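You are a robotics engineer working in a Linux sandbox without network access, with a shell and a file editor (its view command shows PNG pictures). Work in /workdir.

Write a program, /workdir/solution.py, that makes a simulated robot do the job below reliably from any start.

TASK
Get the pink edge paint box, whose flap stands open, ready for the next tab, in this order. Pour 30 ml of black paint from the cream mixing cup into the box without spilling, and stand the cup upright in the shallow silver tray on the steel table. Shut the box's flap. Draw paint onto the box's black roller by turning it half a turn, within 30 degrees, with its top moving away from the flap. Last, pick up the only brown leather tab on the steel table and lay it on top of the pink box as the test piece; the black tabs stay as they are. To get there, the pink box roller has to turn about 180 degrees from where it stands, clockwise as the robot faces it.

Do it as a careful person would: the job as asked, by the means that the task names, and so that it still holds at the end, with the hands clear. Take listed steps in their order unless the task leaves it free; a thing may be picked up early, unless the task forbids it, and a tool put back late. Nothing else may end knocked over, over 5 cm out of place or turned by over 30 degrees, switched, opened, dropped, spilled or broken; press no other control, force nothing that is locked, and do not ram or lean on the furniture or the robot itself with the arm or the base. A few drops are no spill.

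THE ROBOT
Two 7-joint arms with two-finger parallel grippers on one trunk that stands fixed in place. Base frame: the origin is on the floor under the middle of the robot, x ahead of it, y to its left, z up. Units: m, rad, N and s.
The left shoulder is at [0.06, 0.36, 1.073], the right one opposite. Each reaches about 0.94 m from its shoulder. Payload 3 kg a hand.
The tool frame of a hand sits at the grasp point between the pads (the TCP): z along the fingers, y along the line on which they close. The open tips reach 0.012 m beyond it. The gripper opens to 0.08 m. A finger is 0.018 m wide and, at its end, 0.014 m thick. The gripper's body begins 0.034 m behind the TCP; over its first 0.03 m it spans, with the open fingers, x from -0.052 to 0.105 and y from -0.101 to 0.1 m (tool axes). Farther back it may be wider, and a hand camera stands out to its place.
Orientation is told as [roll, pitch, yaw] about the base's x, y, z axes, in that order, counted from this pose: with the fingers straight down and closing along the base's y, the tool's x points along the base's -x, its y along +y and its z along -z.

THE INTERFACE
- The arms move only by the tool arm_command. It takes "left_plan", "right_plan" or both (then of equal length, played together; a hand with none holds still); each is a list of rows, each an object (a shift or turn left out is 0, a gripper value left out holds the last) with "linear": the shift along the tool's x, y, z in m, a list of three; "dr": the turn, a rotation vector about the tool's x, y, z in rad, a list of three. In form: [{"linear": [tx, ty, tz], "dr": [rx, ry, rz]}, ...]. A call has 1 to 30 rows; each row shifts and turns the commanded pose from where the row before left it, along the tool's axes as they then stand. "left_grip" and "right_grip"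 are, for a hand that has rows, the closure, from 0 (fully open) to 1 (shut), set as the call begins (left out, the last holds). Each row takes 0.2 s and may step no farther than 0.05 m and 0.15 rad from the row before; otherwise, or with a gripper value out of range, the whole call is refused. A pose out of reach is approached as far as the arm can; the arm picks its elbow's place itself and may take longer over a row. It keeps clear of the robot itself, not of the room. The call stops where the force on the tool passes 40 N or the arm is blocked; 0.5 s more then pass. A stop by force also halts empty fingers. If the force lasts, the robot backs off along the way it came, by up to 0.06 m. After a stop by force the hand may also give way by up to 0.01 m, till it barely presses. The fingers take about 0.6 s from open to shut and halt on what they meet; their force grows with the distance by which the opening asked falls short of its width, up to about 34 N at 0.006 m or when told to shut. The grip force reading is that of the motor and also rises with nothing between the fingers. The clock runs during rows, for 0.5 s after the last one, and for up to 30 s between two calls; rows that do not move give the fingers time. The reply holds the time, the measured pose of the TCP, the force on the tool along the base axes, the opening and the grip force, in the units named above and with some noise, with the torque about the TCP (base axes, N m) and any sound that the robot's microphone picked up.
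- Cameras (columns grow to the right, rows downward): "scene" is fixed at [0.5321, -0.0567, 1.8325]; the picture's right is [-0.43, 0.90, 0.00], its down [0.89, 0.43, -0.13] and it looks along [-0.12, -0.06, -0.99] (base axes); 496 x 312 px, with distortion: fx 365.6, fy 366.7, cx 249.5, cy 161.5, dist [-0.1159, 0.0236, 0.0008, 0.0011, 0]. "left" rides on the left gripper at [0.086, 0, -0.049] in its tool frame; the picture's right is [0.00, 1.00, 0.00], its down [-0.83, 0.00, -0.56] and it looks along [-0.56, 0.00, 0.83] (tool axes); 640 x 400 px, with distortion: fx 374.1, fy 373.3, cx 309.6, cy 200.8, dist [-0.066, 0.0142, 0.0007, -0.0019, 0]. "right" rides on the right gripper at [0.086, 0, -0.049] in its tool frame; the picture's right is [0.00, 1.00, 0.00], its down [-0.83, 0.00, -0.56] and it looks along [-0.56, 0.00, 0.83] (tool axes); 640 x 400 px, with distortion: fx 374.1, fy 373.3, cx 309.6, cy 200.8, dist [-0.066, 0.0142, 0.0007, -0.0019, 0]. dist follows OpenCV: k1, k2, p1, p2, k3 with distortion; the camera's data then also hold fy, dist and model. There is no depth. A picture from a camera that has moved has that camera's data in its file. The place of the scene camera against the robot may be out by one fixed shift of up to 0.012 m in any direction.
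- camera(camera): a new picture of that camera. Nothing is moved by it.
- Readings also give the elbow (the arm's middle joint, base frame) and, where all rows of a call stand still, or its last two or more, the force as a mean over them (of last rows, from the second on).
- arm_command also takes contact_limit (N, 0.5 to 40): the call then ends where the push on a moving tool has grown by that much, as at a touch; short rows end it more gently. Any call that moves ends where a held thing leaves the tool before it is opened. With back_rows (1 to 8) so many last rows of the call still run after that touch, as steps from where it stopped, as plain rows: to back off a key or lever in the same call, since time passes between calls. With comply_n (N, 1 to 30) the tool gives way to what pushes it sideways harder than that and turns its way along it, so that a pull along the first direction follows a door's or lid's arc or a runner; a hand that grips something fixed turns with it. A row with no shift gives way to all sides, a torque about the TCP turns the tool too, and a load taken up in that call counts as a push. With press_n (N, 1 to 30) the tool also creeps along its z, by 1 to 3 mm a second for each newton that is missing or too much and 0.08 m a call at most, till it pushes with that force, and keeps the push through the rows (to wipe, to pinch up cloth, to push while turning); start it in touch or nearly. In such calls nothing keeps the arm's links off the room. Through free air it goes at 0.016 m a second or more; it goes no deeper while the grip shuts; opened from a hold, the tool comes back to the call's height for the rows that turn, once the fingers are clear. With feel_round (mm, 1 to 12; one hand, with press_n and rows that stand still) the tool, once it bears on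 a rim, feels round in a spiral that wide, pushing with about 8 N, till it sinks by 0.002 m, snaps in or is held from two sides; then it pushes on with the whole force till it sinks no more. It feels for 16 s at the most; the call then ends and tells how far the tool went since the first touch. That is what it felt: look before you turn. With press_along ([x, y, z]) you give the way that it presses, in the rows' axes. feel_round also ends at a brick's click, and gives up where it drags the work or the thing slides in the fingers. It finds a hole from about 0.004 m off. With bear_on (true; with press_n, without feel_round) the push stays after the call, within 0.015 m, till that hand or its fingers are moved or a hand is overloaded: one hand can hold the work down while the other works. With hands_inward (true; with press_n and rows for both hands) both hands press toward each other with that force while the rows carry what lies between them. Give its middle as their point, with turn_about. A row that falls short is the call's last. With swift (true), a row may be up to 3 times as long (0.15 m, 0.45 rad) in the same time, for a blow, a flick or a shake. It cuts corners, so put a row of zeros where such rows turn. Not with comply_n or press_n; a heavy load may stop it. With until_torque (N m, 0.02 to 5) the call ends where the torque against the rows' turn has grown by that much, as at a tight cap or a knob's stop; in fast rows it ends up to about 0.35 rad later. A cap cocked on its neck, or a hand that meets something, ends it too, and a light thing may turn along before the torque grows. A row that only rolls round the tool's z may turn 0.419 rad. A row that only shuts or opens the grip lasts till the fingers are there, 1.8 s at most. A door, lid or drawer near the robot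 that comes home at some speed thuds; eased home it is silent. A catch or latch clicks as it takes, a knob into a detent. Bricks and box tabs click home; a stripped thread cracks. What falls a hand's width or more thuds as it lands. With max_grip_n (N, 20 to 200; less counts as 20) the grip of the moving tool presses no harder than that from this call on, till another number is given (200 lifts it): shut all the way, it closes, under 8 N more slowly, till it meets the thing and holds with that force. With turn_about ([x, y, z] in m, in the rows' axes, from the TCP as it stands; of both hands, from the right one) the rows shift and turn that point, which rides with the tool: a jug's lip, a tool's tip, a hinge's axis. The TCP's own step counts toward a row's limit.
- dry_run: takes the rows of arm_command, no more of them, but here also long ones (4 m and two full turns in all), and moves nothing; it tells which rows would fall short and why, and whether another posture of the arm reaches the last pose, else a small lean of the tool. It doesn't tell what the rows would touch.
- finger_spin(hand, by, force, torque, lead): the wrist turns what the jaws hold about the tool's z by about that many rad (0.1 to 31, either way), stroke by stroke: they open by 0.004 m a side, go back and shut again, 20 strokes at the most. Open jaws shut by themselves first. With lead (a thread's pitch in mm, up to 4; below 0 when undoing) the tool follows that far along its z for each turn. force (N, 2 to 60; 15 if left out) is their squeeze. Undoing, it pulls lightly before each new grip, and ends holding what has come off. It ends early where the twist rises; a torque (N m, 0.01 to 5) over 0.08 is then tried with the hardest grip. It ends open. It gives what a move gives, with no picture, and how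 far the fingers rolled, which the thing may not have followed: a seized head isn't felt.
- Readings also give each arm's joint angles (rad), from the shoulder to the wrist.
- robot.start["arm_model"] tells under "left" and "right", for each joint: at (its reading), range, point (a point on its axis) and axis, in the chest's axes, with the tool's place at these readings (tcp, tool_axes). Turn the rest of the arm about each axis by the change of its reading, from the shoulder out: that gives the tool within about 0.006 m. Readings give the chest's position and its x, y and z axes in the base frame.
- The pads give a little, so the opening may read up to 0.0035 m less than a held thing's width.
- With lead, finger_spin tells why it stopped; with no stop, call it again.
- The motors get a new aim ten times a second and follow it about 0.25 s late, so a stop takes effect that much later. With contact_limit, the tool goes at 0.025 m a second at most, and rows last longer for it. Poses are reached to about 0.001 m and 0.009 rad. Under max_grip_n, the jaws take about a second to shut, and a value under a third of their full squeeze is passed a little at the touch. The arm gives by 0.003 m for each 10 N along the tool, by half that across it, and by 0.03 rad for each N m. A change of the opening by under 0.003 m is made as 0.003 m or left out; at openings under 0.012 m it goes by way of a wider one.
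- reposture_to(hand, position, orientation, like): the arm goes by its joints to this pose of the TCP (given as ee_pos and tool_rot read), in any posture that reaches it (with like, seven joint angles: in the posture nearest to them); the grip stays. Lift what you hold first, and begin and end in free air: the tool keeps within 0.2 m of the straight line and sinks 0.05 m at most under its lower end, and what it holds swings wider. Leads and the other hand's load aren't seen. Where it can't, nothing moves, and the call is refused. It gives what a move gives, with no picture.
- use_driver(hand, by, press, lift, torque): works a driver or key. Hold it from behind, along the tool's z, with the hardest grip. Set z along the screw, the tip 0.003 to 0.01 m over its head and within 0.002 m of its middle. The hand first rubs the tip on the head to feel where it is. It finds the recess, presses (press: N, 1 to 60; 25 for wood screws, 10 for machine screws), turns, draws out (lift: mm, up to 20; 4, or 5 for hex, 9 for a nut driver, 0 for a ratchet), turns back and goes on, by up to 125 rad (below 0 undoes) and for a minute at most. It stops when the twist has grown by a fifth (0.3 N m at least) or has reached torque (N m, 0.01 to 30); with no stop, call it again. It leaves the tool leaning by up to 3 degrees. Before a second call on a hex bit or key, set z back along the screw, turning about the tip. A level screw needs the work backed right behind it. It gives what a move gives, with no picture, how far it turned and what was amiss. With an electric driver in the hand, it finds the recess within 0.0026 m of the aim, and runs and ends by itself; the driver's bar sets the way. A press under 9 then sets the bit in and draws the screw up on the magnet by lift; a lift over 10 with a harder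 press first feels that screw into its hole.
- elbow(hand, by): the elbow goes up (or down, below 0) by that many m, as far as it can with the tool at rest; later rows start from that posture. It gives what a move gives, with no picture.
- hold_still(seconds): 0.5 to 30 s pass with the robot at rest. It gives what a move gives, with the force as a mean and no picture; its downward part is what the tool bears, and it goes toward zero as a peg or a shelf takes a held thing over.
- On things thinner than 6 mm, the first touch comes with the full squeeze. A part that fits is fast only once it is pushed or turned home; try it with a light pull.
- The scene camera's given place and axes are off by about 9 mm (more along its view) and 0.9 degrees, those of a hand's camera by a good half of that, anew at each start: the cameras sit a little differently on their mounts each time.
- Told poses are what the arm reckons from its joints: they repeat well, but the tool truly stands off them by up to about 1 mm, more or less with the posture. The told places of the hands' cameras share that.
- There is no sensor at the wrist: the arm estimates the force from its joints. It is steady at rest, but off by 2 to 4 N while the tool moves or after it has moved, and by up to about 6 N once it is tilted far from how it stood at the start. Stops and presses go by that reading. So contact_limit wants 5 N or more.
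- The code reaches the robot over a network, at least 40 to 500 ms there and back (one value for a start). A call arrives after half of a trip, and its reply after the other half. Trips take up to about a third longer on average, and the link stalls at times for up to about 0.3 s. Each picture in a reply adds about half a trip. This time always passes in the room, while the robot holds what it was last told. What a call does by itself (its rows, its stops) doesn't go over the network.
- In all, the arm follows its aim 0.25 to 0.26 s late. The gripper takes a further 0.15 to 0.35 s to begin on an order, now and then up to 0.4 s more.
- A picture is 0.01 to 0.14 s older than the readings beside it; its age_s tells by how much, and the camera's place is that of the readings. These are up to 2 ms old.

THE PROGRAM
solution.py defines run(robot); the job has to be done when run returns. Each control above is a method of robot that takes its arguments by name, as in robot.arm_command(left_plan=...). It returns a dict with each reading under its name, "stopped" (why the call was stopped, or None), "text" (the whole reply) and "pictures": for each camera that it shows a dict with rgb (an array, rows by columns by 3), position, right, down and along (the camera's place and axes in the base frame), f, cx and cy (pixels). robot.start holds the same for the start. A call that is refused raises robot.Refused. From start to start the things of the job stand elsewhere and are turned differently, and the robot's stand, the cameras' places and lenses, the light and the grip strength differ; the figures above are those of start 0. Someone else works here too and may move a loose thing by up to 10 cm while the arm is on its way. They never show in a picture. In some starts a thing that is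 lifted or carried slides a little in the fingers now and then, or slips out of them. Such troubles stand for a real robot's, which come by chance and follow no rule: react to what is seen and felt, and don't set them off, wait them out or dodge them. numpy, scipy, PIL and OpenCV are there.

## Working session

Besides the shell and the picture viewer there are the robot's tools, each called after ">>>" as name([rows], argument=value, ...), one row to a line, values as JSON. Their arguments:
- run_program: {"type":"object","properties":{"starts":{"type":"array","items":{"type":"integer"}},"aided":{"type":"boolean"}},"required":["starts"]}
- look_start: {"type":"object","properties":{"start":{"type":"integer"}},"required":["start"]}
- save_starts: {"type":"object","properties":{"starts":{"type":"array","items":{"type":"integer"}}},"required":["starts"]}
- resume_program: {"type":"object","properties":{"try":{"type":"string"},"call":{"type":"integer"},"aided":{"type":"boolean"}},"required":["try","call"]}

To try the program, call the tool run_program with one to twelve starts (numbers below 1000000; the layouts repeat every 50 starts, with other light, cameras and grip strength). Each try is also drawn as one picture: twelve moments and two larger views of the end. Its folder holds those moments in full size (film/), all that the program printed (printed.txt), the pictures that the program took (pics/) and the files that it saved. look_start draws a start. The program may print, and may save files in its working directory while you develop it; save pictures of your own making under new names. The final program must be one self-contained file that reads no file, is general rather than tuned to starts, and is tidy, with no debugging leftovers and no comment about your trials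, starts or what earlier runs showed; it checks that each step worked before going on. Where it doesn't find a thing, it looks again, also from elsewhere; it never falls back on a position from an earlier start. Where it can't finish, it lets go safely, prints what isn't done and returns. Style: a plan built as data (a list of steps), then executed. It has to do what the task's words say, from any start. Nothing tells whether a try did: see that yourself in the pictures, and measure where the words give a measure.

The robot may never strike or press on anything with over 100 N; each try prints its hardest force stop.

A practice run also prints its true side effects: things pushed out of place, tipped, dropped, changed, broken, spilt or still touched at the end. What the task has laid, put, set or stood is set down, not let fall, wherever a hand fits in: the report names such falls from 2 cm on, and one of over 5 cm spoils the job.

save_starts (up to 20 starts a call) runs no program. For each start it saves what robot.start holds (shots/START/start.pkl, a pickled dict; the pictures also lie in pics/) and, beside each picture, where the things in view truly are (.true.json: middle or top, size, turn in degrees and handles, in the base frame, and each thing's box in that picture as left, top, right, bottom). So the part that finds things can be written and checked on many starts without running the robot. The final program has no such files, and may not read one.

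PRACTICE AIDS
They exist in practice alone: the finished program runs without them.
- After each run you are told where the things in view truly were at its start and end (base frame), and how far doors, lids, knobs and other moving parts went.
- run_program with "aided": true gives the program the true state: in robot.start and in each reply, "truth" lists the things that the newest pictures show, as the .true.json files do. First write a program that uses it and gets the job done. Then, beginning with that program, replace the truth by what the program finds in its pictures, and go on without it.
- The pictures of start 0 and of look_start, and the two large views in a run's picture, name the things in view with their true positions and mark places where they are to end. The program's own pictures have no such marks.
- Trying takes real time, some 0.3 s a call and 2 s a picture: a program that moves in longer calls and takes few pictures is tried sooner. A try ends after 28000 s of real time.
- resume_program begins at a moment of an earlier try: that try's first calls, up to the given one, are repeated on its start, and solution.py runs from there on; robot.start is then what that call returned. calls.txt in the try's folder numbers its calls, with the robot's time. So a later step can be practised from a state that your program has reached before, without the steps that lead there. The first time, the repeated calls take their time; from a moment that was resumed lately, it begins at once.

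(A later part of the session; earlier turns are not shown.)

```bash
cd /workdir && cat src/70_tab.py
```

```text
# ---------------------------------------------------------------- the tab

TAB_V = 0.033
TAB_OPEN, TAB_PINCH = 0.037, 0.025
TAB_AHEAD = 0.004
FIRM_SEAT = 0.0025
CARRY_HEIGHT = TABLE + 0.04
LEAST_REACH = 0.26


def look_for_tab(job):
    arm = job.left
    sweep = [job.box.top + [ahead, aside, 0] for ahead, aside in ((0.08, 0.36), (0.08, 0.12), (0.3, 0.36), (0.3, 0.12))]
    for place in ([job.tab.middle] if job.tab else []) + sweep:
        middle = np.array([max(place[0], 0.36), place[1], TABLE + TAB_THICKNESS])
        arm.rise_to(0.9)
        arm.roam(arm.viewpoint(middle, 0.4, 170, 30))
        tabs = brown_tabs(arm.look(), middle, 0.35, 0.001)
        if tabs:
            return tabs[0]
    raise Trouble("the brown tab is not to be seen")


def reach_to(place):
    return np.linalg.norm((place - SHOULDER["left"])[:2])


def sight_tab(job):
    """Measure the tab from close by, following it if it has been moved. Returns the picture."""
    arm = job.left
    for _ in range(4):
        tab = job.tab or look_for_tab(job)
        arm.rise_to(tab.middle[2] + 0.08)
        azimuths = tab_azimuths(job, tab) if reach_to(tab.middle) > LEAST_REACH else []
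        arm.roam(arm.viewpoint(tab.middle, 0.2, azimuths[0] if azimuths else 180.0, 20))
        view = arm.look()
        seen = brown_tabs(view, tab.middle, 0.12)
        job.tab = seen[0] if seen else look_for_tab(job)
        if seen and np.linalg.norm(job.tab.middle - tab.middle) < 0.02:
            #DBG
            LOG(f"  tab {job.tab.middle.round(4)} {job.tab.yaw:.0f} {TRUE(job, 'leather tab', job.tab.middle)}")
            #END
            return view
    raise Trouble("the tab does not stay in its place")


def tab_lies_higher(job, view):
    """Whether a second, steeper picture shows the tab higher than was thought, as on the rag. If so, that is noted."""
    arm = job.left
    arm.roam(arm.viewpoint(job.tab.middle, 0.25, arm.azimuth, -10))
    steep = arm.look()
    for tab in brown_tabs(steep, job.tab.middle, 0.06)[:1]:
        rays = np.c_[job.tab.middle - view.position, steep.position - tab.middle]
        place = view.position + rays[:, 0] * np.linalg.lstsq(rays, steep.position - view.position, rcond=None)[0][0]
        #DBG
        LOG(f"  free? {place.round(4)} {TRUE(job, 'leather tab', place)}")
        #END
        if 0.004 < place[2] - job.tab.middle[2] < 0.03:
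            job.tab = replace(job.tab, middle=place)
            return True
    return False


def beside_box(job, place, azimuth):
    """Whether the gripper's body keeps off the box, with the fingertips on the table there."""
    body = place + block((-0.062, 0.11), (-0.106, 0.106), [0.0]) @ hand_axes(azimuth, 0.0).T
    box = job.box.place(block((-0.056, 0.056), (-0.066, 0.066), [0.0]))
    return cv2.intersectConvexConvex(*(cv2.convexHull(np.float32(1000 * p[:, :2])) for p in (body, box)))[0] <= 0


def tab_azimuths(job, tab):
    """The azimuths, the best first, at which the fingers can close on the tab's two ends, square to it or askew."""
    easy = bearing(tab.middle - SHOULDER["left"]) + 135
    squares = sorted((wrap(tab.yaw + side - easy) for side in (90, -90)), key=abs)
    swings = [square + skew for square in squares for skew in (0, 20, -20)]
    return [easy + swing for swing in swings if abs(swing) < 145 and beside_box(job, tab.middle, easy + swing)]


def push_tab_ahead(job):
    """With leaning fingers, push a tab that lies too near the shoulder to where the hand can stand over it."""
    def toe(ahead, above):
        return job.tab.middle + [ahead, 0, above] - hand_axes(180, 25) @ [-HALF_FINGER, 0, TIP], 180.0, 25.0

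    arm, way = job.left, LEAST_REACH + 0.012 - reach_to(job.tab.middle)
    arm.reach(toe(-0.021, 0.07), opening=0.004)
    if arm.go(toe(-0.021, -0.001), contact_limit=TOUCH + 2):
        arm.go(arm.raised(0.0005))
    arm.go((arm.aim + [way + 0.013, 0, 0], 180.0, 25.0), contact_limit=3 * TOUCH)
    arm.go((arm.aim + [-0.004, 0, 0.002], 180.0, 25.0), arm.raised(0.02), speed=0.04)
    job.tab = replace(job.tab, middle=job.tab.middle + [way, 0, 0])
    #DBG
    LOG(f"  free pushed {TRUE(job, 'leather tab', job.tab.middle)}")
    #END


def stand_round_tab(job, azimuth):
    """Lower the open fingers at the tab's two ends. Returns whether they got down to it; if not, they rise again."""
    arm, middle = job.left, job.tab.middle
    over = (middle - TAB_AHEAD * heading(azimuth) + (TIP + 0.075) * UP, azimuth, 0.0)
    arm.reach(over, opening=TAB_OPEN)
    if not arm.go(arm.raised(-0.072), contact_limit=TOUCH + 2):
        arm.lower_to_touch(middle[2] + TIP - 0.006, speed=0.004)
    if arm.aim[2] - TIP < middle[2] + (0.002 if middle[2] > TABLE + 0.005 else -0.0007):
        return True
    #DBG
    LOG(f"  free blocked {azimuth:.0f} at {arm.aim[2] - TIP:.4f}")
    #END
    arm.go(over)
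    return False


def straddle_tab(job):
    """Find the tab and a way to stand the fingertips at its ends, clear of what lies beside it."""
    for _ in range(5):
        view = sight_tab(job)
        if reach_to(job.tab.middle) < LEAST_REACH:
            push_tab_ahead(job)
            continue
        azimuths = tab_azimuths(job, job.tab)
        if azimuths and stand_round_tab(job, azimuths[0]):
            return
        if tab_lies_higher(job, view):
            continue
        if any(stand_round_tab(job, azimuth) for azimuth in azimuths[1:]):
            return
        break
    job.tab = None
    raise Trouble("the fingers find no room round the tab")


def tab_ends(job):
    """The heights over the fingertips of the held tab's two ends, as told by its edge that faces the hand's camera."""
    arm = job.left
    view, axes = arm.look(), hand_axes(arm.azimuth + wrap(job.tab.yaw + 90 - arm.azimuth, 180), 0.0)
    warmth = (view.rgb[..., 0] - view.rgb[..., 2]) / (view.rgb.sum(-1) + 30)
    heights, sides = np.arange(-0.005, 0.011, 0.0001), np.linspace(0.003, 0.007, 12)
    edges = block([TAB_SIZE[1] / 2], np.r_[-sides, sides], TIP - heights) @ axes.T
    pixels = view.project(arm.measured()[0] + TAB_AHEAD * heading(arm.azimuth) + edges)
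    profiles = map_coordinates(warmth, pixels.T[::-1], order=1, mode="nearest").reshape(2, len(sides), -1).mean(1)
    halves = heights[gaussian_filter1d(profiles, 13, order=1, mode="nearest").argmax(1)]
    return halves.mean() + (halves - halves.mean()) * TAB_SIZE[0] / 2 / sides.mean()


def holds_tab(job):
    return abs(job.left.read("opening") - TAB_SIZE[0]) < 0.003


def pinch_tab(job, least_seat):
    """Pinch the straddled tab and lift it a little, anew while it hangs at the very tips. Returns whether it holds."""
    arm = job.left
    place, azimuth, lean = arm.raised(0.0001)
    for aside in (0.0, 0.001, -0.001, 0.0):
        arm.go((place + aside * heading(azimuth + 90), azimuth, lean))
        arm.wait(1.0, opening=TAB_PINCH, max_grip_n=200)
        arm.go(arm.raised(0.011), speed=0.03)
        if not holds_tab(job):
            #DBG
            LOG(f"  pinch aside {aside} MISSED opening {arm.read('opening')} {TRUE(job, 'leather tab', arm.measured()[0] - TIP * UP)}")
            #END
            break
        ends = tab_ends(job)
        #DBG
        LOG(f"  pinch tips {place[2] - TIP:.4f} aside {aside} ends {np.sort(1000 * ends).round(1)} opening {arm.read('opening')} {TRUE(job, 'leather tab', arm.measured()[0] - TIP * UP)}")
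        #END
        if ends.min() - 0.1 * np.ptp(ends) > least_seat:
            return True
        arm.lower_to_touch(place[2] + 0.0007)
        arm.wait(0.6, opening=TAB_OPEN)
    arm.wait(0.6, opening=TAB_OPEN)
    return False


def pick_up_tab(job):
    for least_seat in [FIRM_SEAT] * 4 + [FIRM_SEAT / 2, -math.inf]:
        straddle_tab(job)
        if pinch_tab(job, least_seat):
            return
    raise Trouble("the tab cannot be taken")


def set_tab_down(arm, z):
    """Lower the held tab until the fingers meet a top at the height z, and let go of it."""
    if not arm.lower_to_touch(z + TIP - 0.005, speed=0.004):
        raise Trouble("nothing was met under the tab")
    #DBG
    LOG(f"  laying at {arm.aim.round(4)} opening {arm.read('opening')}")
    #END
    arm.go(arm.raised(0.0005))
    arm.wait(0.8, opening=TAB_OPEN)
    arm.go(arm.raised(0.015), speed=0.04)


def lay_tab(job):
    def over(v, z):
        return fingertips(job, arm, v, z, 90.0)

    arm = job.left
    if not holds_tab(job):
        pick_up_tab(job)
    arm.rise_to(CARRY_HEIGHT + TIP, speed=0.05)
    arm.reach(over(0.15, arm.aim[2] - TIP - BOX_TOP), speed=0.15)
    if box_shift(job, job.right, 0.006) >= 0.006:
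        hover_over_box(job, arm, TAB_V, 90.0, speed=0.12)
    else:
        arm.reach(over(0.11, 0.012), over(TAB_V, 0.012), speed=0.08)
    #DBG
    arm.look()
    LOG(f"  carried {TRUE(job, 'leather tab', arm.measured()[0] - TIP * UP)}")
    #END
    arm.reach(over(TAB_V, 0.005), speed=0.06)
    if holds_tab(job):
        set_tab_down(arm, BOX_TOP)
    arm.go(over(TAB_V - 0.02, 0.08), speed=0.1)
    tabs = brown_tabs(arm.look(), job.box.at(0, TAB_V, TAB_THICKNESS), 0.05)
    #DBG
    LOG(f"  laid {tabs and TRUE(job, 'leather tab', tabs[0].middle)}")
    #END
    if not tabs:
        raise Trouble("the tab is not seen on the box")
    park(arm)


def let_go(job):
    """Put back what the hands hold, and take them clear."""
    def cup():
        job.right.rise_to(0.95, speed=0.08)
        job.right.go(carrying(job, job.cup_stood.rim + 0.11 * UP, CUP_AZIMUTH), speed=0.1, spin=10)
        set_cup_down(job, job.cup_stood.foot, CUP_AZIMUTH)

    def tab():
        azimuth = (tab_azimuths(job, job.tab) or [job.left.azimuth])[0]
        job.left.rise_to(BOX_TOP + 0.04)
        job.left.go(*[(job.tab.middle + above * UP, azimuth, 0.0) for above in (0.09, 0.03)], speed=0.1)
        set_tab_down(job.left, TABLE)

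    for needed, action in ((job.cup_in_hand, cup), (job.tab and holds_tab(job), tab),
                           (True, lambda: park(job.right)), (True, lambda: park(job.left))):
        try:
            if needed:
                action()
        except (Trouble, job.robot.Refused) as trouble:
            print(f"Trying to let go: {trouble}.")
```

```bash
cd /workdir && cat src/60_job.py src/90_run.py
```

```text
# ---------------------------------------------------------------- finding things

PARK = {"left": np.array([0.45, 0.33, 1.12]), "right": np.array([0.45, -0.45, 1.12])}
WORKPLACE = np.array([0.62, 0.0, TABLE])
SWEEP = [np.array([x, y, TABLE]) for x, y in ((0.45, -0.18), (0.65, -0.18), (0.85, -0.18), (0.65, 0.1), (0.45, 0.1))]
# Views of the box, as (distance, azimuth, lean, aside), that together also tell how the camera sits on the hand.
BOX_VIEWS = {"left": [(0.30, 180, 20, 0.08), (0.20, 165, 10, 0.0), (0.25, 90, 10, 0.06), (0.24, 15, 15, -0.04)],
             "right": [(0.30, 180, 30, 0.08), (0.20, 200, 20, 0.0), (0.25, 270, 15, 0.06), (0.26, 350, -10, 0.04)]}
CUP_AZIMUTH, CUP_LEAN = 350.0, 35.0


class Job:
    """The arms, and what is known so far."""

    def __init__(self, robot):
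        self.robot = robot
        self.left, self.right = Arm(robot, "left"), Arm(robot, "right")
        self.box = self.tray = self.tab = self.cup_in_hand = self.cup_stood = self.full = None
        self.rolled = 0.0
        self.extra_tilt = EXTRA_TILT
        self.overview = View(robot.start["pictures"]["scene"])

    def scene(self):
        return View(self.robot.camera(camera="scene")["pictures"]["scene"])


def park(arm):
    arm.rise_to(0.95)
    arm.roam((PARK[arm.side], arm.azimuth, 0.0))


def watch_box(job, arm):
    """Put a hand where it sees the box and is out of the other arm's way."""
    arm.rise_to(0.95)
    arm.roam(arm.viewpoint(job.box.top, 0.55, 75 if arm.side == "left" else 285, -15))


def survey_box(job, arm):
    """Find the box and measure it from several sides, together with the mount of this arm's camera."""
    first, *others = BOX_VIEWS[arm.side]
    rough = job.box.top if job.box else pink_place(job.scene())
    flap = job.box.flap if job.box else FLAP_OPEN
    for place in ([] if rough is None else [rough]) + [p + (BOX_TOP - TABLE) * UP for p in SWEEP]:
        arm.roam(arm.viewpoint(place, *first))
        views = [arm.look()]
        seen = pink_place(views[0])
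        if seen is not None and np.linalg.norm(seen - place) > 0.04:
            arm.roam(arm.viewpoint(seen, *first))
            views = [arm.look()]
        box = spot_box(views[0], flap)
        if box:
            break
    else:
        raise Trouble("the pink box is not to be seen")
    for other in others:
        arm.roam(arm.viewpoint(box.top, *other))
        views.append(arm.look())
    job.box, mount, fitting = fit_box(views, box, arm.mount, calibrate=True)
    #DBG
    LOG(f"  box {job.box.top.round(4)} {job.box.yaw:.1f} mount {(1000 * mount).round(1)} fit {fitting:.2f} {TRUE(job, 'edge paint box', job.box.top)}")
    #END
    if fitting < 0.7:
        raise Trouble("the views of the box do not agree")
    arm.mount = mount


def box_shift(job, arm, least=0.0):
    """Look at the box again. Returns how far it has shifted, without end if unseen; less than `least` is not noted."""
    view = arm.look()
    box, _, fitting = fit_box([view], job.box, arm.mount)
    if fitting < 0.6:
        spotted = spot_box(view, job.box.flap)
        if spotted:
            box, _, fitting = fit_box([view], spotted, arm.mount)
    #DBG
    LOG(f"  box again {box.top.round(4)} {box.yaw:.1f} fit {fitting:.2f} {TRUE(job, 'edge paint box', box.top)}")
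    #END
    if fitting < 0.6:
        return math.inf
    shift = max(np.linalg.norm(box.at(0, v) - job.box.at(0, v)) for v in (-0.04, 0.04))
    if shift >= least:
        job.box = box
    return shift


def fingertips(job, arm, v, z, twist=0.0):
    """The pose with the fingertips at that spot of the box, closing across its hinge or twisted from there."""
    easy = 130.0 if arm.side == "left" else 290.0
    return job.box.at(0, v, z + TIP), easy + wrap(job.box.yaw + twist - easy, 180), 0.0


def hover_over_box(job, arm, v, twist=0.0, **options):
    """Bring the fingers over that spot of the box, following the box if it has been moved."""
    arm.rise_to(BOX_TOP + 0.08)
    for height in (0.07, 0.2, 0.07, 0.2, 0.07):
        arm.reach(fingertips(job, arm, v, height, twist), **options)
        if box_shift(job, arm) < 0.01 and height < 0.1:
            return
    raise Trouble("the box is not to be found again")


def survey_left(job):
    park(job.right)
    survey_box(job, job.left)
    park(job.left)


def survey_right(job):
    survey_box(job, job.right)


# ---------------------------------------------------------------- the cup and the paint

POUR_SECONDS = 5.0
# The paint clings to the lip, so the cup has to tilt this much farther than its shape alone would ask.
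EXTRA_TILT = 1.9


def look_for_cup(job, arm, first):
    def places():
        yield from first
        park(arm)
        yield from rough_cups(job.scene(), WORKPLACE, 0.45, 0.003)
        yield from SWEEP

    for place in places():
        rim = np.array([place[0], place[1], TABLE + CUP_HEIGHT])
        if not 0.3 < np.linalg.norm(rim[:2] - SHOULDER["right"][:2]) < 0.95 or rim[1] > 0.1:
            continue
        arm.rise_to(0.95)
        arm.roam(arm.viewpoint(rim, 0.28, CUP_AZIMUTH, 15))
        cup = standing_cup(arm.look(), rim, 0.15)
        if cup:
            return cup
    raise Trouble("the cup is not to be seen")


def cup_grasp(cup, above=0.0):
    """The pose with the pads on both sides of the cup, just under its rim."""
    return cup.rim + (above - 0.013) * UP - 0.002 * hand_axes(CUP_AZIMUTH, CUP_LEAN)[:, 2], CUP_AZIMUTH, CUP_LEAN


def held_cup(job, pose=None):
    """The cup in the right hand, with that hand as it stands or at this pose."""
    place, axes = job.right.measured() if pose is None else (pose[0], hand_axes(*pose[1:]))
    return replace(job.cup_in_hand, rim=place + axes @ job.cup_in_hand.rim, axis=axes @ job.cup_in_hand.axis)


def note_held(job, cup):
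    place, axes = job.right.measured()
    job.cup_in_hand = replace(cup, rim=axes.T @ (cup.rim - place), axis=axes.T @ cup.axis)


def check_hold(job):
    if job.right.read("opening") < 0.05:
        job.cup_in_hand = None
        raise Trouble("the cup has slipped out of the hand")


def measure_paint(job):
    """Look into the held cup, which is upright: note how it sits in the hand, and return the ml in it."""
    check_hold(job)
    for reaches in ((14, 9, 6, 4, 4), (30, 20, 12, 7, 4, 4), (45, 30, 18, 10, 6, 4, 4)):
        cup = fit_cup(job.right.look(), held_cup(job), (0.005, 0.003, 0.05, 0.02), reaches)
        if cup:
            note_held(job, cup)
            #DBG
            LOG(f"  held {(1000 * job.cup_in_hand.rim).round(1)} lean {upright_lean(job):.2f} side {np.degrees(job.cup_in_hand.axis[1]):.2f} depth {1000 * cup.depth:.2f} ml {millilitres(cup.depth):.2f} {TRUE(job, 'mixing cup', cup.rim - cup.axis * .045)}")
            #END
            return millilitres(cup.depth)
        job.right.wait(1.0)
    raise Trouble("the paint in the cup cannot be measured")


def upright_lean(job):
    return math.degrees(math.atan2(job.cup_in_hand.axis[0], -job.cup_in_hand.axis[2]))


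def carrying(job, rim, azimuth, tilt=0.0):
    """The pose that has the middle of the held cup's rim there, with the cup tilted forward by `tilt`."""
    lean = upright_lean(job) - tilt
    return rim - hand_axes(azimuth, lean) @ job.cup_in_hand.rim, azimuth, lean


def pouring(job, lip, tilt):
    """The pose that has the held cup's lip there, tilted along the box's hinge."""
    azimuth = 360 + wrap(job.box.yaw, 180)
    forward = heading(azimuth) * math.cos(math.radians(tilt)) - UP * math.sin(math.radians(tilt))
    return carrying(job, lip - CUP_RADIUS * forward, azimuth, tilt)


def pick_up_cup(job):
    arm = job.right
    if job.cup_in_hand:
        return
    places = [job.cup_stood.rim] if job.cup_stood else rough_cups(job.overview, WORKPLACE, 0.45, 0.003)
    cup = look_for_cup(job, arm, places)
    for _ in range(5):
        job.cup_stood = cup
        arm.reach(cup_grasp(cup, 0.06), opening=FULL_OPENING, max_grip_n=200)
        seen = standing_cup(arm.look(), cup.rim, 0.04)
        #DBG
        LOG(f"  cup {cup.rim.round(4)} {TRUE(job, 'mixing cup', cup.rim)} hover {seen and TRUE(job, 'mixing cup', seen.rim)}")
        #END
        if seen and np.linalg.norm(seen.rim - cup.rim) < 0.01:
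            break
        cup = seen or look_for_cup(job, arm, [cup.rim])
    else:
        raise Trouble("the cup does not stay in its place")
    job.cup_stood = cup = seen
    arm.reach(cup_grasp(cup, 0.035))
    blocked = arm.go(cup_grasp(cup), contact_limit=TOUCH + 2)
    between = not blocked and fit_cup(arm.look(), cup, (0.005, 0.003, 0.01, 0.001), (14, 9, 6, 4))
    if between and np.linalg.norm((between.rim - cup.rim)[:2]) < 0.004:
        arm.wait(1.6, opening=0.0)
    if not 0.055 < arm.read("opening") < 0.075:
        arm.wait(1.0, opening=FULL_OPENING)
        arm.go(cup_grasp(cup, 0.08), speed=0.1)
        raise Trouble("the cup was not between the fingers")
    note_held(job, replace(between, squash=0.05))
    arm.reach(arm.raised(0.02), arm.raised(0.11), speed=0.08)
    measure_paint(job)


def tip_cup(job, tilt, onset):
    """Tilt the cup that far over the fill opening until it stops running, and bring it back upright."""
    def lip(ahead=0.0, above=0.0):
        return job.box.at(-0.012, 0.037, 0.047) + ahead * heading(wrap(job.box.yaw, 180)) + above * UP

    arm, start = job.right, job.right.pose
    dry = min(onset - 12, 50.0)
    for _ in range(4):
        arm.reach(pouring(job, lip(0.12, 0.11), min(dry, 35.0)), pouring(job, lip(0.05, 0.08), dry), speed=0.1, spin=18)
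        if box_shift(job, job.left, 0.006) < 0.006:
            break
    else:
        raise Trouble("the box does not stay in its place")
    arm.reach(pouring(job, lip(0.0, 0.03), dry), pouring(job, lip(0.0, 0.008), dry + 3), speed=0.06, spin=10)
    down = [pouring(job, lip(), t) for t in np.linspace(onset - 4, tilt, 6)]
    try:
        arm.reach(down[0], speed=0.03, spin=8)
        arm.reach(*down[1:], spin=3)
        arm.wait(POUR_SECONDS)
        #DBG
        LOG(f"  tilt {tilt:.2f} measured {math.degrees(math.acos(held_cup(job).axis[2])) - tilt:.2f} onset {onset:.2f} {TRUE(job, 'mixing cup', held_cup(job).rim - held_cup(job).axis * .045)}")
        #END
    finally:
        arm.go(*down[::-1], pouring(job, lip(0.0, 0.008), dry + 3), *[pouring(job, lip(0.0, 0.008), dry + 3)] * 5, spin=12)
    arm.reach(pouring(job, lip(0.0, 0.03), dry), pouring(job, lip(0.05, 0.08), dry),
              pouring(job, lip(0.12, 0.11), min(dry, 35.0)), start, speed=0.1, spin=18)


def pour(job):
    pick_up_cup(job)
    watch_box(job, job.left)
    arm = job.right
    arm.rise_to(BOX_TOP + 0.12, speed=0.08)
    rim = job.box.top + [0.0, 0.0, 0.14] + max(0.16, 0.52 - job.box.top[0]) * heading(0)
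    arm.reach(carrying(job, rim, CUP_AZIMUTH), speed=0.1, spin=10)
    arm.wait(1.0)
    left = measure_paint(job)
    if job.full is None:
        job.full = left
    for _ in range(6):
        missing = DOSE - (job.full - left)
        if missing < 1.5:
            break
        wanted = left - missing + (6.0 if missing > 15 else 0.7)
        tilt = tilt_to_keep(wanted) + job.extra_tilt
        tip_cup(job, tilt, tilt_to_keep(left))
        arm.wait(3.0)
        before, left = left, measure_paint(job)
        fell_short = np.clip(tilt_to_keep(wanted) - tilt_to_keep(left), -4, 4)
        job.extra_tilt += fell_short - 0.6 * np.clip(fell_short, -0.8, 0.8) + (0.3 if before - left < 1 else 0.0)
        #DBG
        LOG(f"  poured {job.full - left:.2f} of {job.full:.1f}, wanted {job.full - wanted:.2f}, lag {tilt - tilt_to_keep(left):.2f} next {job.extra_tilt:.2f}")
        #END
    print(f"Poured {job.full - left:.1f} ml.")
    if abs(job.full - left - DOSE) > 4:
        raise Trouble(f"{job.full - left:.0f} ml went into the box")


def hidden_by_cup(job, view):
    """Mask of what the held cup and the fingers cover in the right hand's picture."""
    mask = np.zeros(view.rgb.shape[:2], np.uint8)
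    rim = held_cup(job).outlines(view)[0]
    cv2.fillConvexPoly(mask, cv2.convexHull((rim + 12 * outward(rim)).astype(np.int32)), 1)
    return mask


def look_for_tray(job, first):
    def places():
        yield from (tray.middle for tray in first)
        yield from (tray.middle for tray in rough_trays(job.scene(), WORKPLACE, 0.45, 0.003))
        yield from SWEEP[1:3]

    arm = job.right
    for place in places():
        if not 0.55 < np.linalg.norm(place[:2] - SHOULDER["right"][:2]) < 1.0:
            continue
        arm.go(carrying(job, np.array([place[0], place[1], TABLE + 0.3]) - 0.14 * heading(CUP_AZIMUTH), CUP_AZIMUTH),
               speed=0.12, spin=10)
        view = arm.look()
        trays = rough_trays(view, place, 0.12, 0.002, hidden=hidden_by_cup(job, view))
        if trays:
            return trays[0]
    raise Trouble("the tray is not to be seen")


def in_tray(tray, place):
    """A place in the tray's own axes."""
    return (turn(UP * math.radians(tray.yaw)).T @ (place - tray.middle))[:2]


def set_cup_down(job, foot, azimuth):
    """Lower the held cup until it stands at `foot`, and let go of it."""
    arm = job.right
    arm.reach(carrying(job, foot + (CUP_HEIGHT + 0.022) * UP, azimuth), speed=0.08, spin=10)
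    for _ in range(2):
        met = arm.lower_to_touch(arm.aim[2] - (held_cup(job).foot[2] - foot[2]) - 0.008, speed=0.01)
        #DBG
        LOG(f"  foot {held_cup(job).foot.round(4)} met {met} {TRUE(job, 'mixing cup', held_cup(job).rim - held_cup(job).axis * .045)}")
        #END
        if met and held_cup(job).foot[2] < foot[2] + 0.006:
            break
    else:
        arm.go(arm.raised(0.05), speed=0.08)
        raise Trouble("the cup did not come to stand at the right height")
    job.cup_stood, job.cup_in_hand = held_cup(job), None
    arm.wait(1.2, opening=FULL_OPENING)
    arm.go(arm.raised(0.035), speed=0.05)
    arm.go(arm.raised(0.04), speed=0.1)


def stand_cup_in_tray(job):
    pick_up_cup(job)
    arm = job.right
    for _ in range(4):
        job.tray = look_for_tray(job, [job.tray] if job.tray else rough_trays(job.overview, WORKPLACE, 0.45, 0.003))
        #DBG
        LOG(f"  tray {TRUE(job, 'drying tray', job.tray.middle)}")
        #END
        nearer = np.clip(0.1 * in_tray(job.tray, SHOULDER["right"]), [-0.025, -0.012], [0.025, 0.012])
        foot = job.tray.middle + turn(UP * math.radians(job.tray.yaw)) @ [*nearer, TABLE + 0.001 - TRAY_RIM]
        arm.reach(carrying(job, foot + (CUP_HEIGHT + 0.06) * UP, 360.0), speed=0.12, spin=10)
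        measure_paint(job)
        view = arm.look()
        shape = outline(np.array(TRAY_SIZE) - 0.003, 0.012, job.tray.yaw)
        score = match_outlines(view, job.tray.middle, 0.006, 0.001, [shape], hidden_by_cup(job, view))[0][0]
        #DBG
        LOG(f"  tray still {score:.2f}")
        #END
        if score > 0.2:
            break
    else:
        raise Trouble("the tray does not stay in its place")
    set_cup_down(job, foot, 360.0)
    arm.roam(arm.viewpoint(job.tray.middle, 0.3, CUP_AZIMUTH, 25))
    view = arm.look()
    cup, trays = standing_cup(view, job.cup_stood.rim, 0.03), rough_trays(view, job.tray.middle, 0.05, 0.002, 0.5)
    if not cup or not trays or (np.abs(in_tray(trays[0], cup.foot)) > np.array(TRAY_SIZE) / 2 - 0.03).any():
        raise Trouble("the cup is not seen standing in the tray")
    watch_box(job, arm)


# ---------------------------------------------------------------- the flap and the roller

# The closed fingers' way, as (v, z) of their tips, from behind the open flap to just over the shut one.
FLAP_WAY = [(-0.04, 0.035), (0.015, 0.035), (0.025, 0.03), (0.035, 0.02), (0.043, 0.01)]
ROLLER_STROKES = 4
ROLLER_PRESS = 0.0015


def flap_covers_opening(job, view):
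    spots = job.box.place([(u, v, 0.0) for u in np.linspace(-0.03, 0.03, 9) for v in np.linspace(0.02, 0.052, 7)])
    columns, rows = np.clip(view.project(spots).round().astype(int), 0, np.array(view.rgb.shape[1::-1]) - 1).T
    return pink_patch(view)[rows, columns].mean() > 0.85


def shut_flap(job):
    arm = job.left
    hover_over_box(job, arm, FLAP_WAY[0][0], opening=0.0, max_grip_n=20)
    arm.reach(*[fingertips(job, arm, v, z) for v, z in FLAP_WAY], speed=0.04)
    for _ in range(2):
        met = arm.lower_to_touch(BOX_TOP + TIP - 0.005, speed=0.01)
        shut = met and met < BOX_TOP + TIP + 0.003
        if shut:
            break
    arm.go(arm.raised(0.03), fingertips(job, arm, 0.02, 0.1), speed=0.1)
    #DBG
    LOG(f"  flap met {met} {TRUE(job, 'pink paint box flap')}")
    #END
    if not shut or not flap_covers_opening(job, arm.look()):
        raise Trouble("the flap is not shut")
    job.box = replace(job.box, flap=0.0)


def turn_roller(job):
    """Stroke the roller's top away from the flap with the closed fingers."""
    arm, top = job.left, 0.005
    hover_over_box(job, arm, ROLLER_V, opening=0.0)
    stroke = math.radians(ROLLER_TURN) * ROLLER_RADIUS / ROLLER_STROKES
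    for _ in range(ROLLER_STROKES + 3):
        length = min(stroke, math.radians(ROLLER_TURN - job.rolled) * ROLLER_RADIUS)
        if length < 0.003:
            break
        arm.reach(fingertips(job, arm, ROLLER_V + length / 2, top + 0.008), speed=0.08)
        met = arm.lower_to_touch(BOX_TOP + TIP + top - 0.004, speed=0.01)
        if met and met < BOX_TOP + TIP + top + 0.003:
            arm.go(arm.raised(-ROLLER_PRESS), speed=0.005)
            start = arm.measured()[0]
            #DBG
            LOG(f"  pressed {start[2] - met:.4f} {arm.read('contact_force')}")
            #END
            arm.go((arm.aim + job.box.at(0, -length) - job.box.top, arm.azimuth, 0.0), speed=0.015)
            job.rolled += math.degrees((start - arm.measured()[0]) @ heading(job.box.yaw + 90) / ROLLER_RADIUS)
        arm.go(arm.raised(0.009), speed=0.03)
        #DBG
        LOG(f"  roller met {met} rolled {job.rolled:.1f} {TRUE(job, 'pink box roller')}")
        #END
    arm.go(fingertips(job, arm, 0.0, 0.1), speed=0.1)
    if box_shift(job, arm) > 0.02 or abs(job.rolled - ROLLER_TURN) > 15:
        raise Trouble("the roller has not followed the fingers")
    print(f"Turned the roller by {job.rolled:.0f} degrees.")


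# ---------------------------------------------------------------- the plan

PLAN = [
    ("find the box with the left hand's camera", survey_left, 3),
    ("find the box with the right hand's camera", survey_right, 3),
    ("pick up the cup", pick_up_cup, 4),
    ("pour 30 ml into the box", pour, 2),
    ("stand the cup in the tray", stand_cup_in_tray, 3),
    ("shut the flap", shut_flap, 3),
    ("turn the roller half a turn", turn_roller, 2),
    ("lay the brown tab on the box", lay_tab, 5),
]


def run(robot):
    job = Job(robot)
    for number, (title, step, tries) in enumerate(PLAN):
        for _ in range(tries):
            try:
                #DBG
                LOG("STEP", title)
                #END
                step(job)
                break
            except (Trouble, robot.Refused) as trouble:
                print(f"Trying to {title}: {trouble}.")
        else:
            let_go(job)
            print("Not done: " + "; ".join(title for title, _, _ in PLAN[number:]) + ".")
            return
    print("Done.")
#DBG


def TRUE(job, name, place=None):
    readings = sorted([job.left.reading, job.right.reading], key=lambda r: r["time"])
    things = [t for t in readings[-1].get("truth") or [] if t["name"] == name]
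    if not things:
        return ""
    if place is None:
        return f"TRUE {things[0].get('now')}"
    t = min(things, key=lambda t: np.linalg.norm(np.array(t["centre"]) - place))
    return f"TRUE err {(1000 * (place - t['centre'])).round(1)} yaw {t.get('yaw')} tilt {t.get('tilt')}"


def LOG(*words):
    with open("log.txt", "a") as f:
        print(*words, file=f)
#END
```

```bash
cd /workdir && cat src/10_head.py src/50_arm.py; cat dev/build.py dev/lg.sh
```

```text
"""Ready the edge paint box: pour, stand the cup in the tray, shut the flap, turn the roller, lay the tab."""
import itertools
import math
from dataclasses import dataclass, replace

import cv2
import numpy as np
from scipy.ndimage import gaussian_filter, gaussian_filter1d, map_coordinates
from scipy.optimize import brentq, least_squares
from scipy.spatial.transform import Rotation

UP = np.array([0.0, 0.0, 1.0])

# The robot. Lengths are in m and named angles in degrees.
FINGERS_DOWN = np.diag([-1.0, 1.0, -1.0])
SHOULDER = {"left": np.array([0.06, 0.36, 1.073]), "right": np.array([0.06, -0.36, 1.073])}
CAMERA_AT = np.array([0.086, 0.0, -0.049])
CAMERA_ALONG = np.array([-0.5623, 0.0, 0.827])
HAND_LENGTH, WRIST_OFFSET = 0.21, 0.088
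EASY_STRETCH = (0.24, 0.68)
TIP = 0.012
HALF_FINGER = 0.009
FULL_OPENING = 0.08
TOUCH = 5.0
MOUNT_DOUBT = np.array([0.004, 0.004, 0.008, 0.01, 0.01, 0.01])

# The sizes of the things. On the box, u runs along the hinge and v from the roller to the fill opening.
TABLE = 0.75
BOX_TOP = 0.808
HINGE = np.array([0.0, 0.011, 0.001])
FLAP_OPEN = 115.0
ROLLER_V = -0.030
ROLLER_RADIUS = 0.0187
CUP_HEIGHT = 0.09
CUP_RADIUS = 0.036
CUP_WALL = 0.0015
CUP_FLOOR = 0.002
CUP_TAPER = 0.008 / CUP_HEIGHT
TRAY_SIZE = (0.18, 0.13)
TRAY_RIM = TABLE + 0.016
TAB_SIZE = (0.031, 0.016)
TAB_THICKNESS = 0.002

# The job.
DOSE = 30.0
ROLLER_TURN = 180.0


class Trouble(Exception):
    """A step did not work."""


def turn(vector):
    return Rotation.from_rotvec(vector).as_matrix()


def heading(degrees):
    return np.array([math.cos(math.radians(degrees)), math.sin(math.radians(degrees)), 0.0])


def bearing(vector):
    return math.degrees(math.atan2(vector[1], vector[0]))


def wrap(degrees, period=360.0):
    return (degrees + period / 2) % period - period / 2


def hand_axes(azimuth, lean):
    """Tool axes with the hand's camera toward `azimuth` and the fingers leaning that way by `lean`."""
    return turn(UP * math.radians(azimuth - 180)) @ FINGERS_DOWN @ turn([0, math.radians(lean), 0])


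# ---------------------------------------------------------------- arms

class Arm:
    """One arm. A pose is (TCP position, azimuth, lean), as in hand_axes; the azimuth does not wrap."""

    def __init__(self, robot, side):
        self.robot, self.side = robot, side
        self.reading = robot.start
        self.mount = np.zeros(6)
        self.aim, self.aim_axes = self.measured()
        self.azimuth, self.lean = 180.0, 0.0
        self.take_angles()

    def read(self, name):
        return self.reading[f"{self.side}_{name}"]

    def measured(self):
        return np.array(self.read("ee_pos")), Rotation.from_euler("xyz", self.read("tool_rot")).as_matrix() @ FINGERS_DOWN

    def take_angles(self):
        ahead = np.cross(UP, self.aim_axes[:, 1])
        self.azimuth += wrap(bearing(ahead) - self.azimuth)
        self.lean = math.degrees(math.atan2(self.aim_axes[:, 2] @ ahead, -self.aim_axes[2, 2]))

    @property
    def pose(self):
        return self.aim.copy(), self.azimuth, self.lean

    def rows(self, poses, speed, spin):
        """Rows from the commanded pose through `poses`, at most `speed` m/s and `spin` degrees/s."""
        rows, place, axes, before = [], self.aim, self.aim_axes, self.pose
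        for pose in poses:
            swing = math.hypot(pose[1] - before[1], pose[2] - before[2])
            count = max(1, math.ceil(5 * max(np.linalg.norm(pose[0] - before[0]) / speed, swing / spin)))
            for share in np.arange(1, count + 1) / count:
                to, azimuth, lean = (a + share * (b - a) for a, b in zip(before, pose))
                to_axes = hand_axes(azimuth, lean)
                rows.append({"linear": (axes.T @ (to - place)).tolist(),
                             "dr": Rotation.from_matrix(axes.T @ to_axes).as_rotvec().tolist()})
                place, axes = to, to_axes
            before = pose
        return rows

    def go(self, *poses, speed=0.2, spin=35.0, opening=None, **options):
        """Move through the poses; returns why the move was stopped, or None."""
        rows = self.rows(poses, speed, spin)
        if opening is not None:
            options[f"{self.side}_grip"] = 1 - opening / FULL_OPENING
        calls = math.ceil(len(rows) / 30)
        for part in np.array_split(np.arange(len(rows)), calls):
            self.reading = self.robot.arm_command(**{f"{self.side}_plan": [rows[i] for i in part]}, **options)
            if self.reading["stopped"]:
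                break
        goal, self.azimuth, self.lean = poses[-1]
        goal_axes = hand_axes(self.azimuth, self.lean)
        place, axes = self.measured()
        twist = Rotation.from_matrix(goal_axes.T @ axes).as_rotvec()
        self.arrived = not self.reading["stopped"] and np.linalg.norm(place - goal) < 0.006 and np.linalg.norm(twist) < 0.03
        #DBG
        LOG(f"{self.side[0]} t={self.reading['time']} {goal.round(4)} az {self.azimuth:.0f} ln {self.lean:.1f} err {(1000*(place-goal)).round(1)} {np.degrees(np.linalg.norm(twist)):.1f} F {self.read('contact_force')} op {self.read('opening')} q {np.round(self.read('joint angles'),2)} {'' if self.arrived else 'MISS ' + str(self.reading['stopped'])[:90]}")
        #END
        trust = 0.4 if self.arrived else 1.0
        self.aim, self.aim_axes = goal + trust * (place - goal), goal_axes @ turn(trust * twist)
        if not self.arrived:
            self.take_angles()
        return self.reading["stopped"]

    def reach(self, *poses, **options):
        """Move through the poses, and insist on arriving."""
        stopped = self.go(*poses, **options)
        if not self.arrived and not stopped:
            stopped = self.go(poses[-1], **options)
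        if not self.arrived:
            raise Trouble(f"the {self.side} hand did not get there ({stopped or 'out of reach'})")

    def raised(self, by):
        return self.aim + by * UP, self.azimuth, self.lean

    def rise_to(self, z, **options):
        if self.aim[2] < z:
            self.go(self.raised(z - self.aim[2]), **options)

    def wait(self, seconds, **options):
        self.go(*[self.pose] * round(5 * seconds), **options)

    def lower_to_touch(self, z, speed=0.015):
        """Go down, to z at the most. Returns the height at which something was met, or None."""
        met = self.go(self.raised(z - self.aim[2]), speed=speed, contact_limit=TOUCH)
        return self.measured()[0][2] if met else None

    def viewpoint(self, target, distance, azimuth, lean, aside=0.0):
        """The pose from which the hand's camera looks from that far at `target`, or `aside` of it."""
        return target - hand_axes(azimuth, lean) @ (CAMERA_ALONG * distance + CAMERA_AT - [0, aside, 0]), azimuth, lean

    def stretch(self, pose):
        """The way from the shoulder to the wrist at a pose."""
        along = hand_axes(*pose[1:])[:, 2]
        way = pose[0] - HAND_LENGTH * along - SHOULDER[self.side]
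        sideways = way - along * (way @ along)
        return way - WRIST_OFFSET * sideways / np.linalg.norm(sideways)

    def roam(self, pose):
        """Take the empty hand through free air to a pose, or as near as the arm gets with ease."""
        way = self.stretch(pose)
        length = np.linalg.norm(way)
        pose = (pose[0] + way * [1, 1, 0] * (np.clip(length, *EASY_STRETCH) - length) * length / (way[:2] @ way[:2]), *pose[1:])
        if not self.go(pose) and not self.arrived:
            self.unwind(pose)

    def unwind(self, pose):
        """Go by the joints, in an easy posture, to over a pose, and down to it."""
        place, azimuth, lean = np.array([*pose[0][:2], max(pose[0][2], 1.05)]), *pose[1:]
        turned = Rotation.from_matrix(hand_axes(azimuth, lean) @ FINGERS_DOWN).as_euler("xyz")
        swing = bearing(place - SHOULDER[self.side])
        like = [math.radians(abs(swing)), 0.0, 0.0, 2.0, 0.0, 1.2, 0.0]
        #DBG
        LOG("  UNWIND")
        #END
        self.reading = self.robot.reposture_to(hand=self.side, position=place.tolist(), orientation=turned.tolist(), like=like)
        self.aim, self.aim_axes = self.measured()
        self.azimuth = azimuth
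        self.take_angles()
        self.go(pose)

    def look(self):
        return View(self.robot.camera(camera=self.side)["pictures"][self.side], self.mount)


import sys,re,glob
# usage: build.py [final | extra-run-file]
arg=sys.argv[1] if len(sys.argv)>1 else ''
s=''.join(open(f).read() for f in sorted(glob.glob('/workdir/src/*.py')))
if arg=='final':
    s=re.sub(r'[ ]*#DBG\n.*?#END\n','',s,flags=re.S)
else:
    s=s.replace('UP = np.array([0.0, 0.0, 1.0])','np.set_printoptions(suppress=True, linewidth=200)\nUP = np.array([0.0, 0.0, 1.0])',1)
    if arg and arg!='lib': s+='\n\n'+open(arg).read()
if arg=='lib': s+='\nLOG = print\n'
s=re.sub(r'\n{4,}','\n\n\n',s).rstrip()+'\n'
open('/workdir/dev/lib.py' if arg=='lib' else '/workdir/solution.py','w').write(s)
compile(s,'solution.py','exec')
#!/bin/bash
# lg.sh RUN "starts or *" pattern
for s in $2; do [ "$s" = all ] && s='*'; for d in /workdir/runs/$1_start$s; do echo "== $(basename $d)"; grep -E "$3" $d/log.txt | sed -E 's/ q \[[^]]*\]//; s/ +/ /g' | cut -c1-${W:-170}; done; done
```

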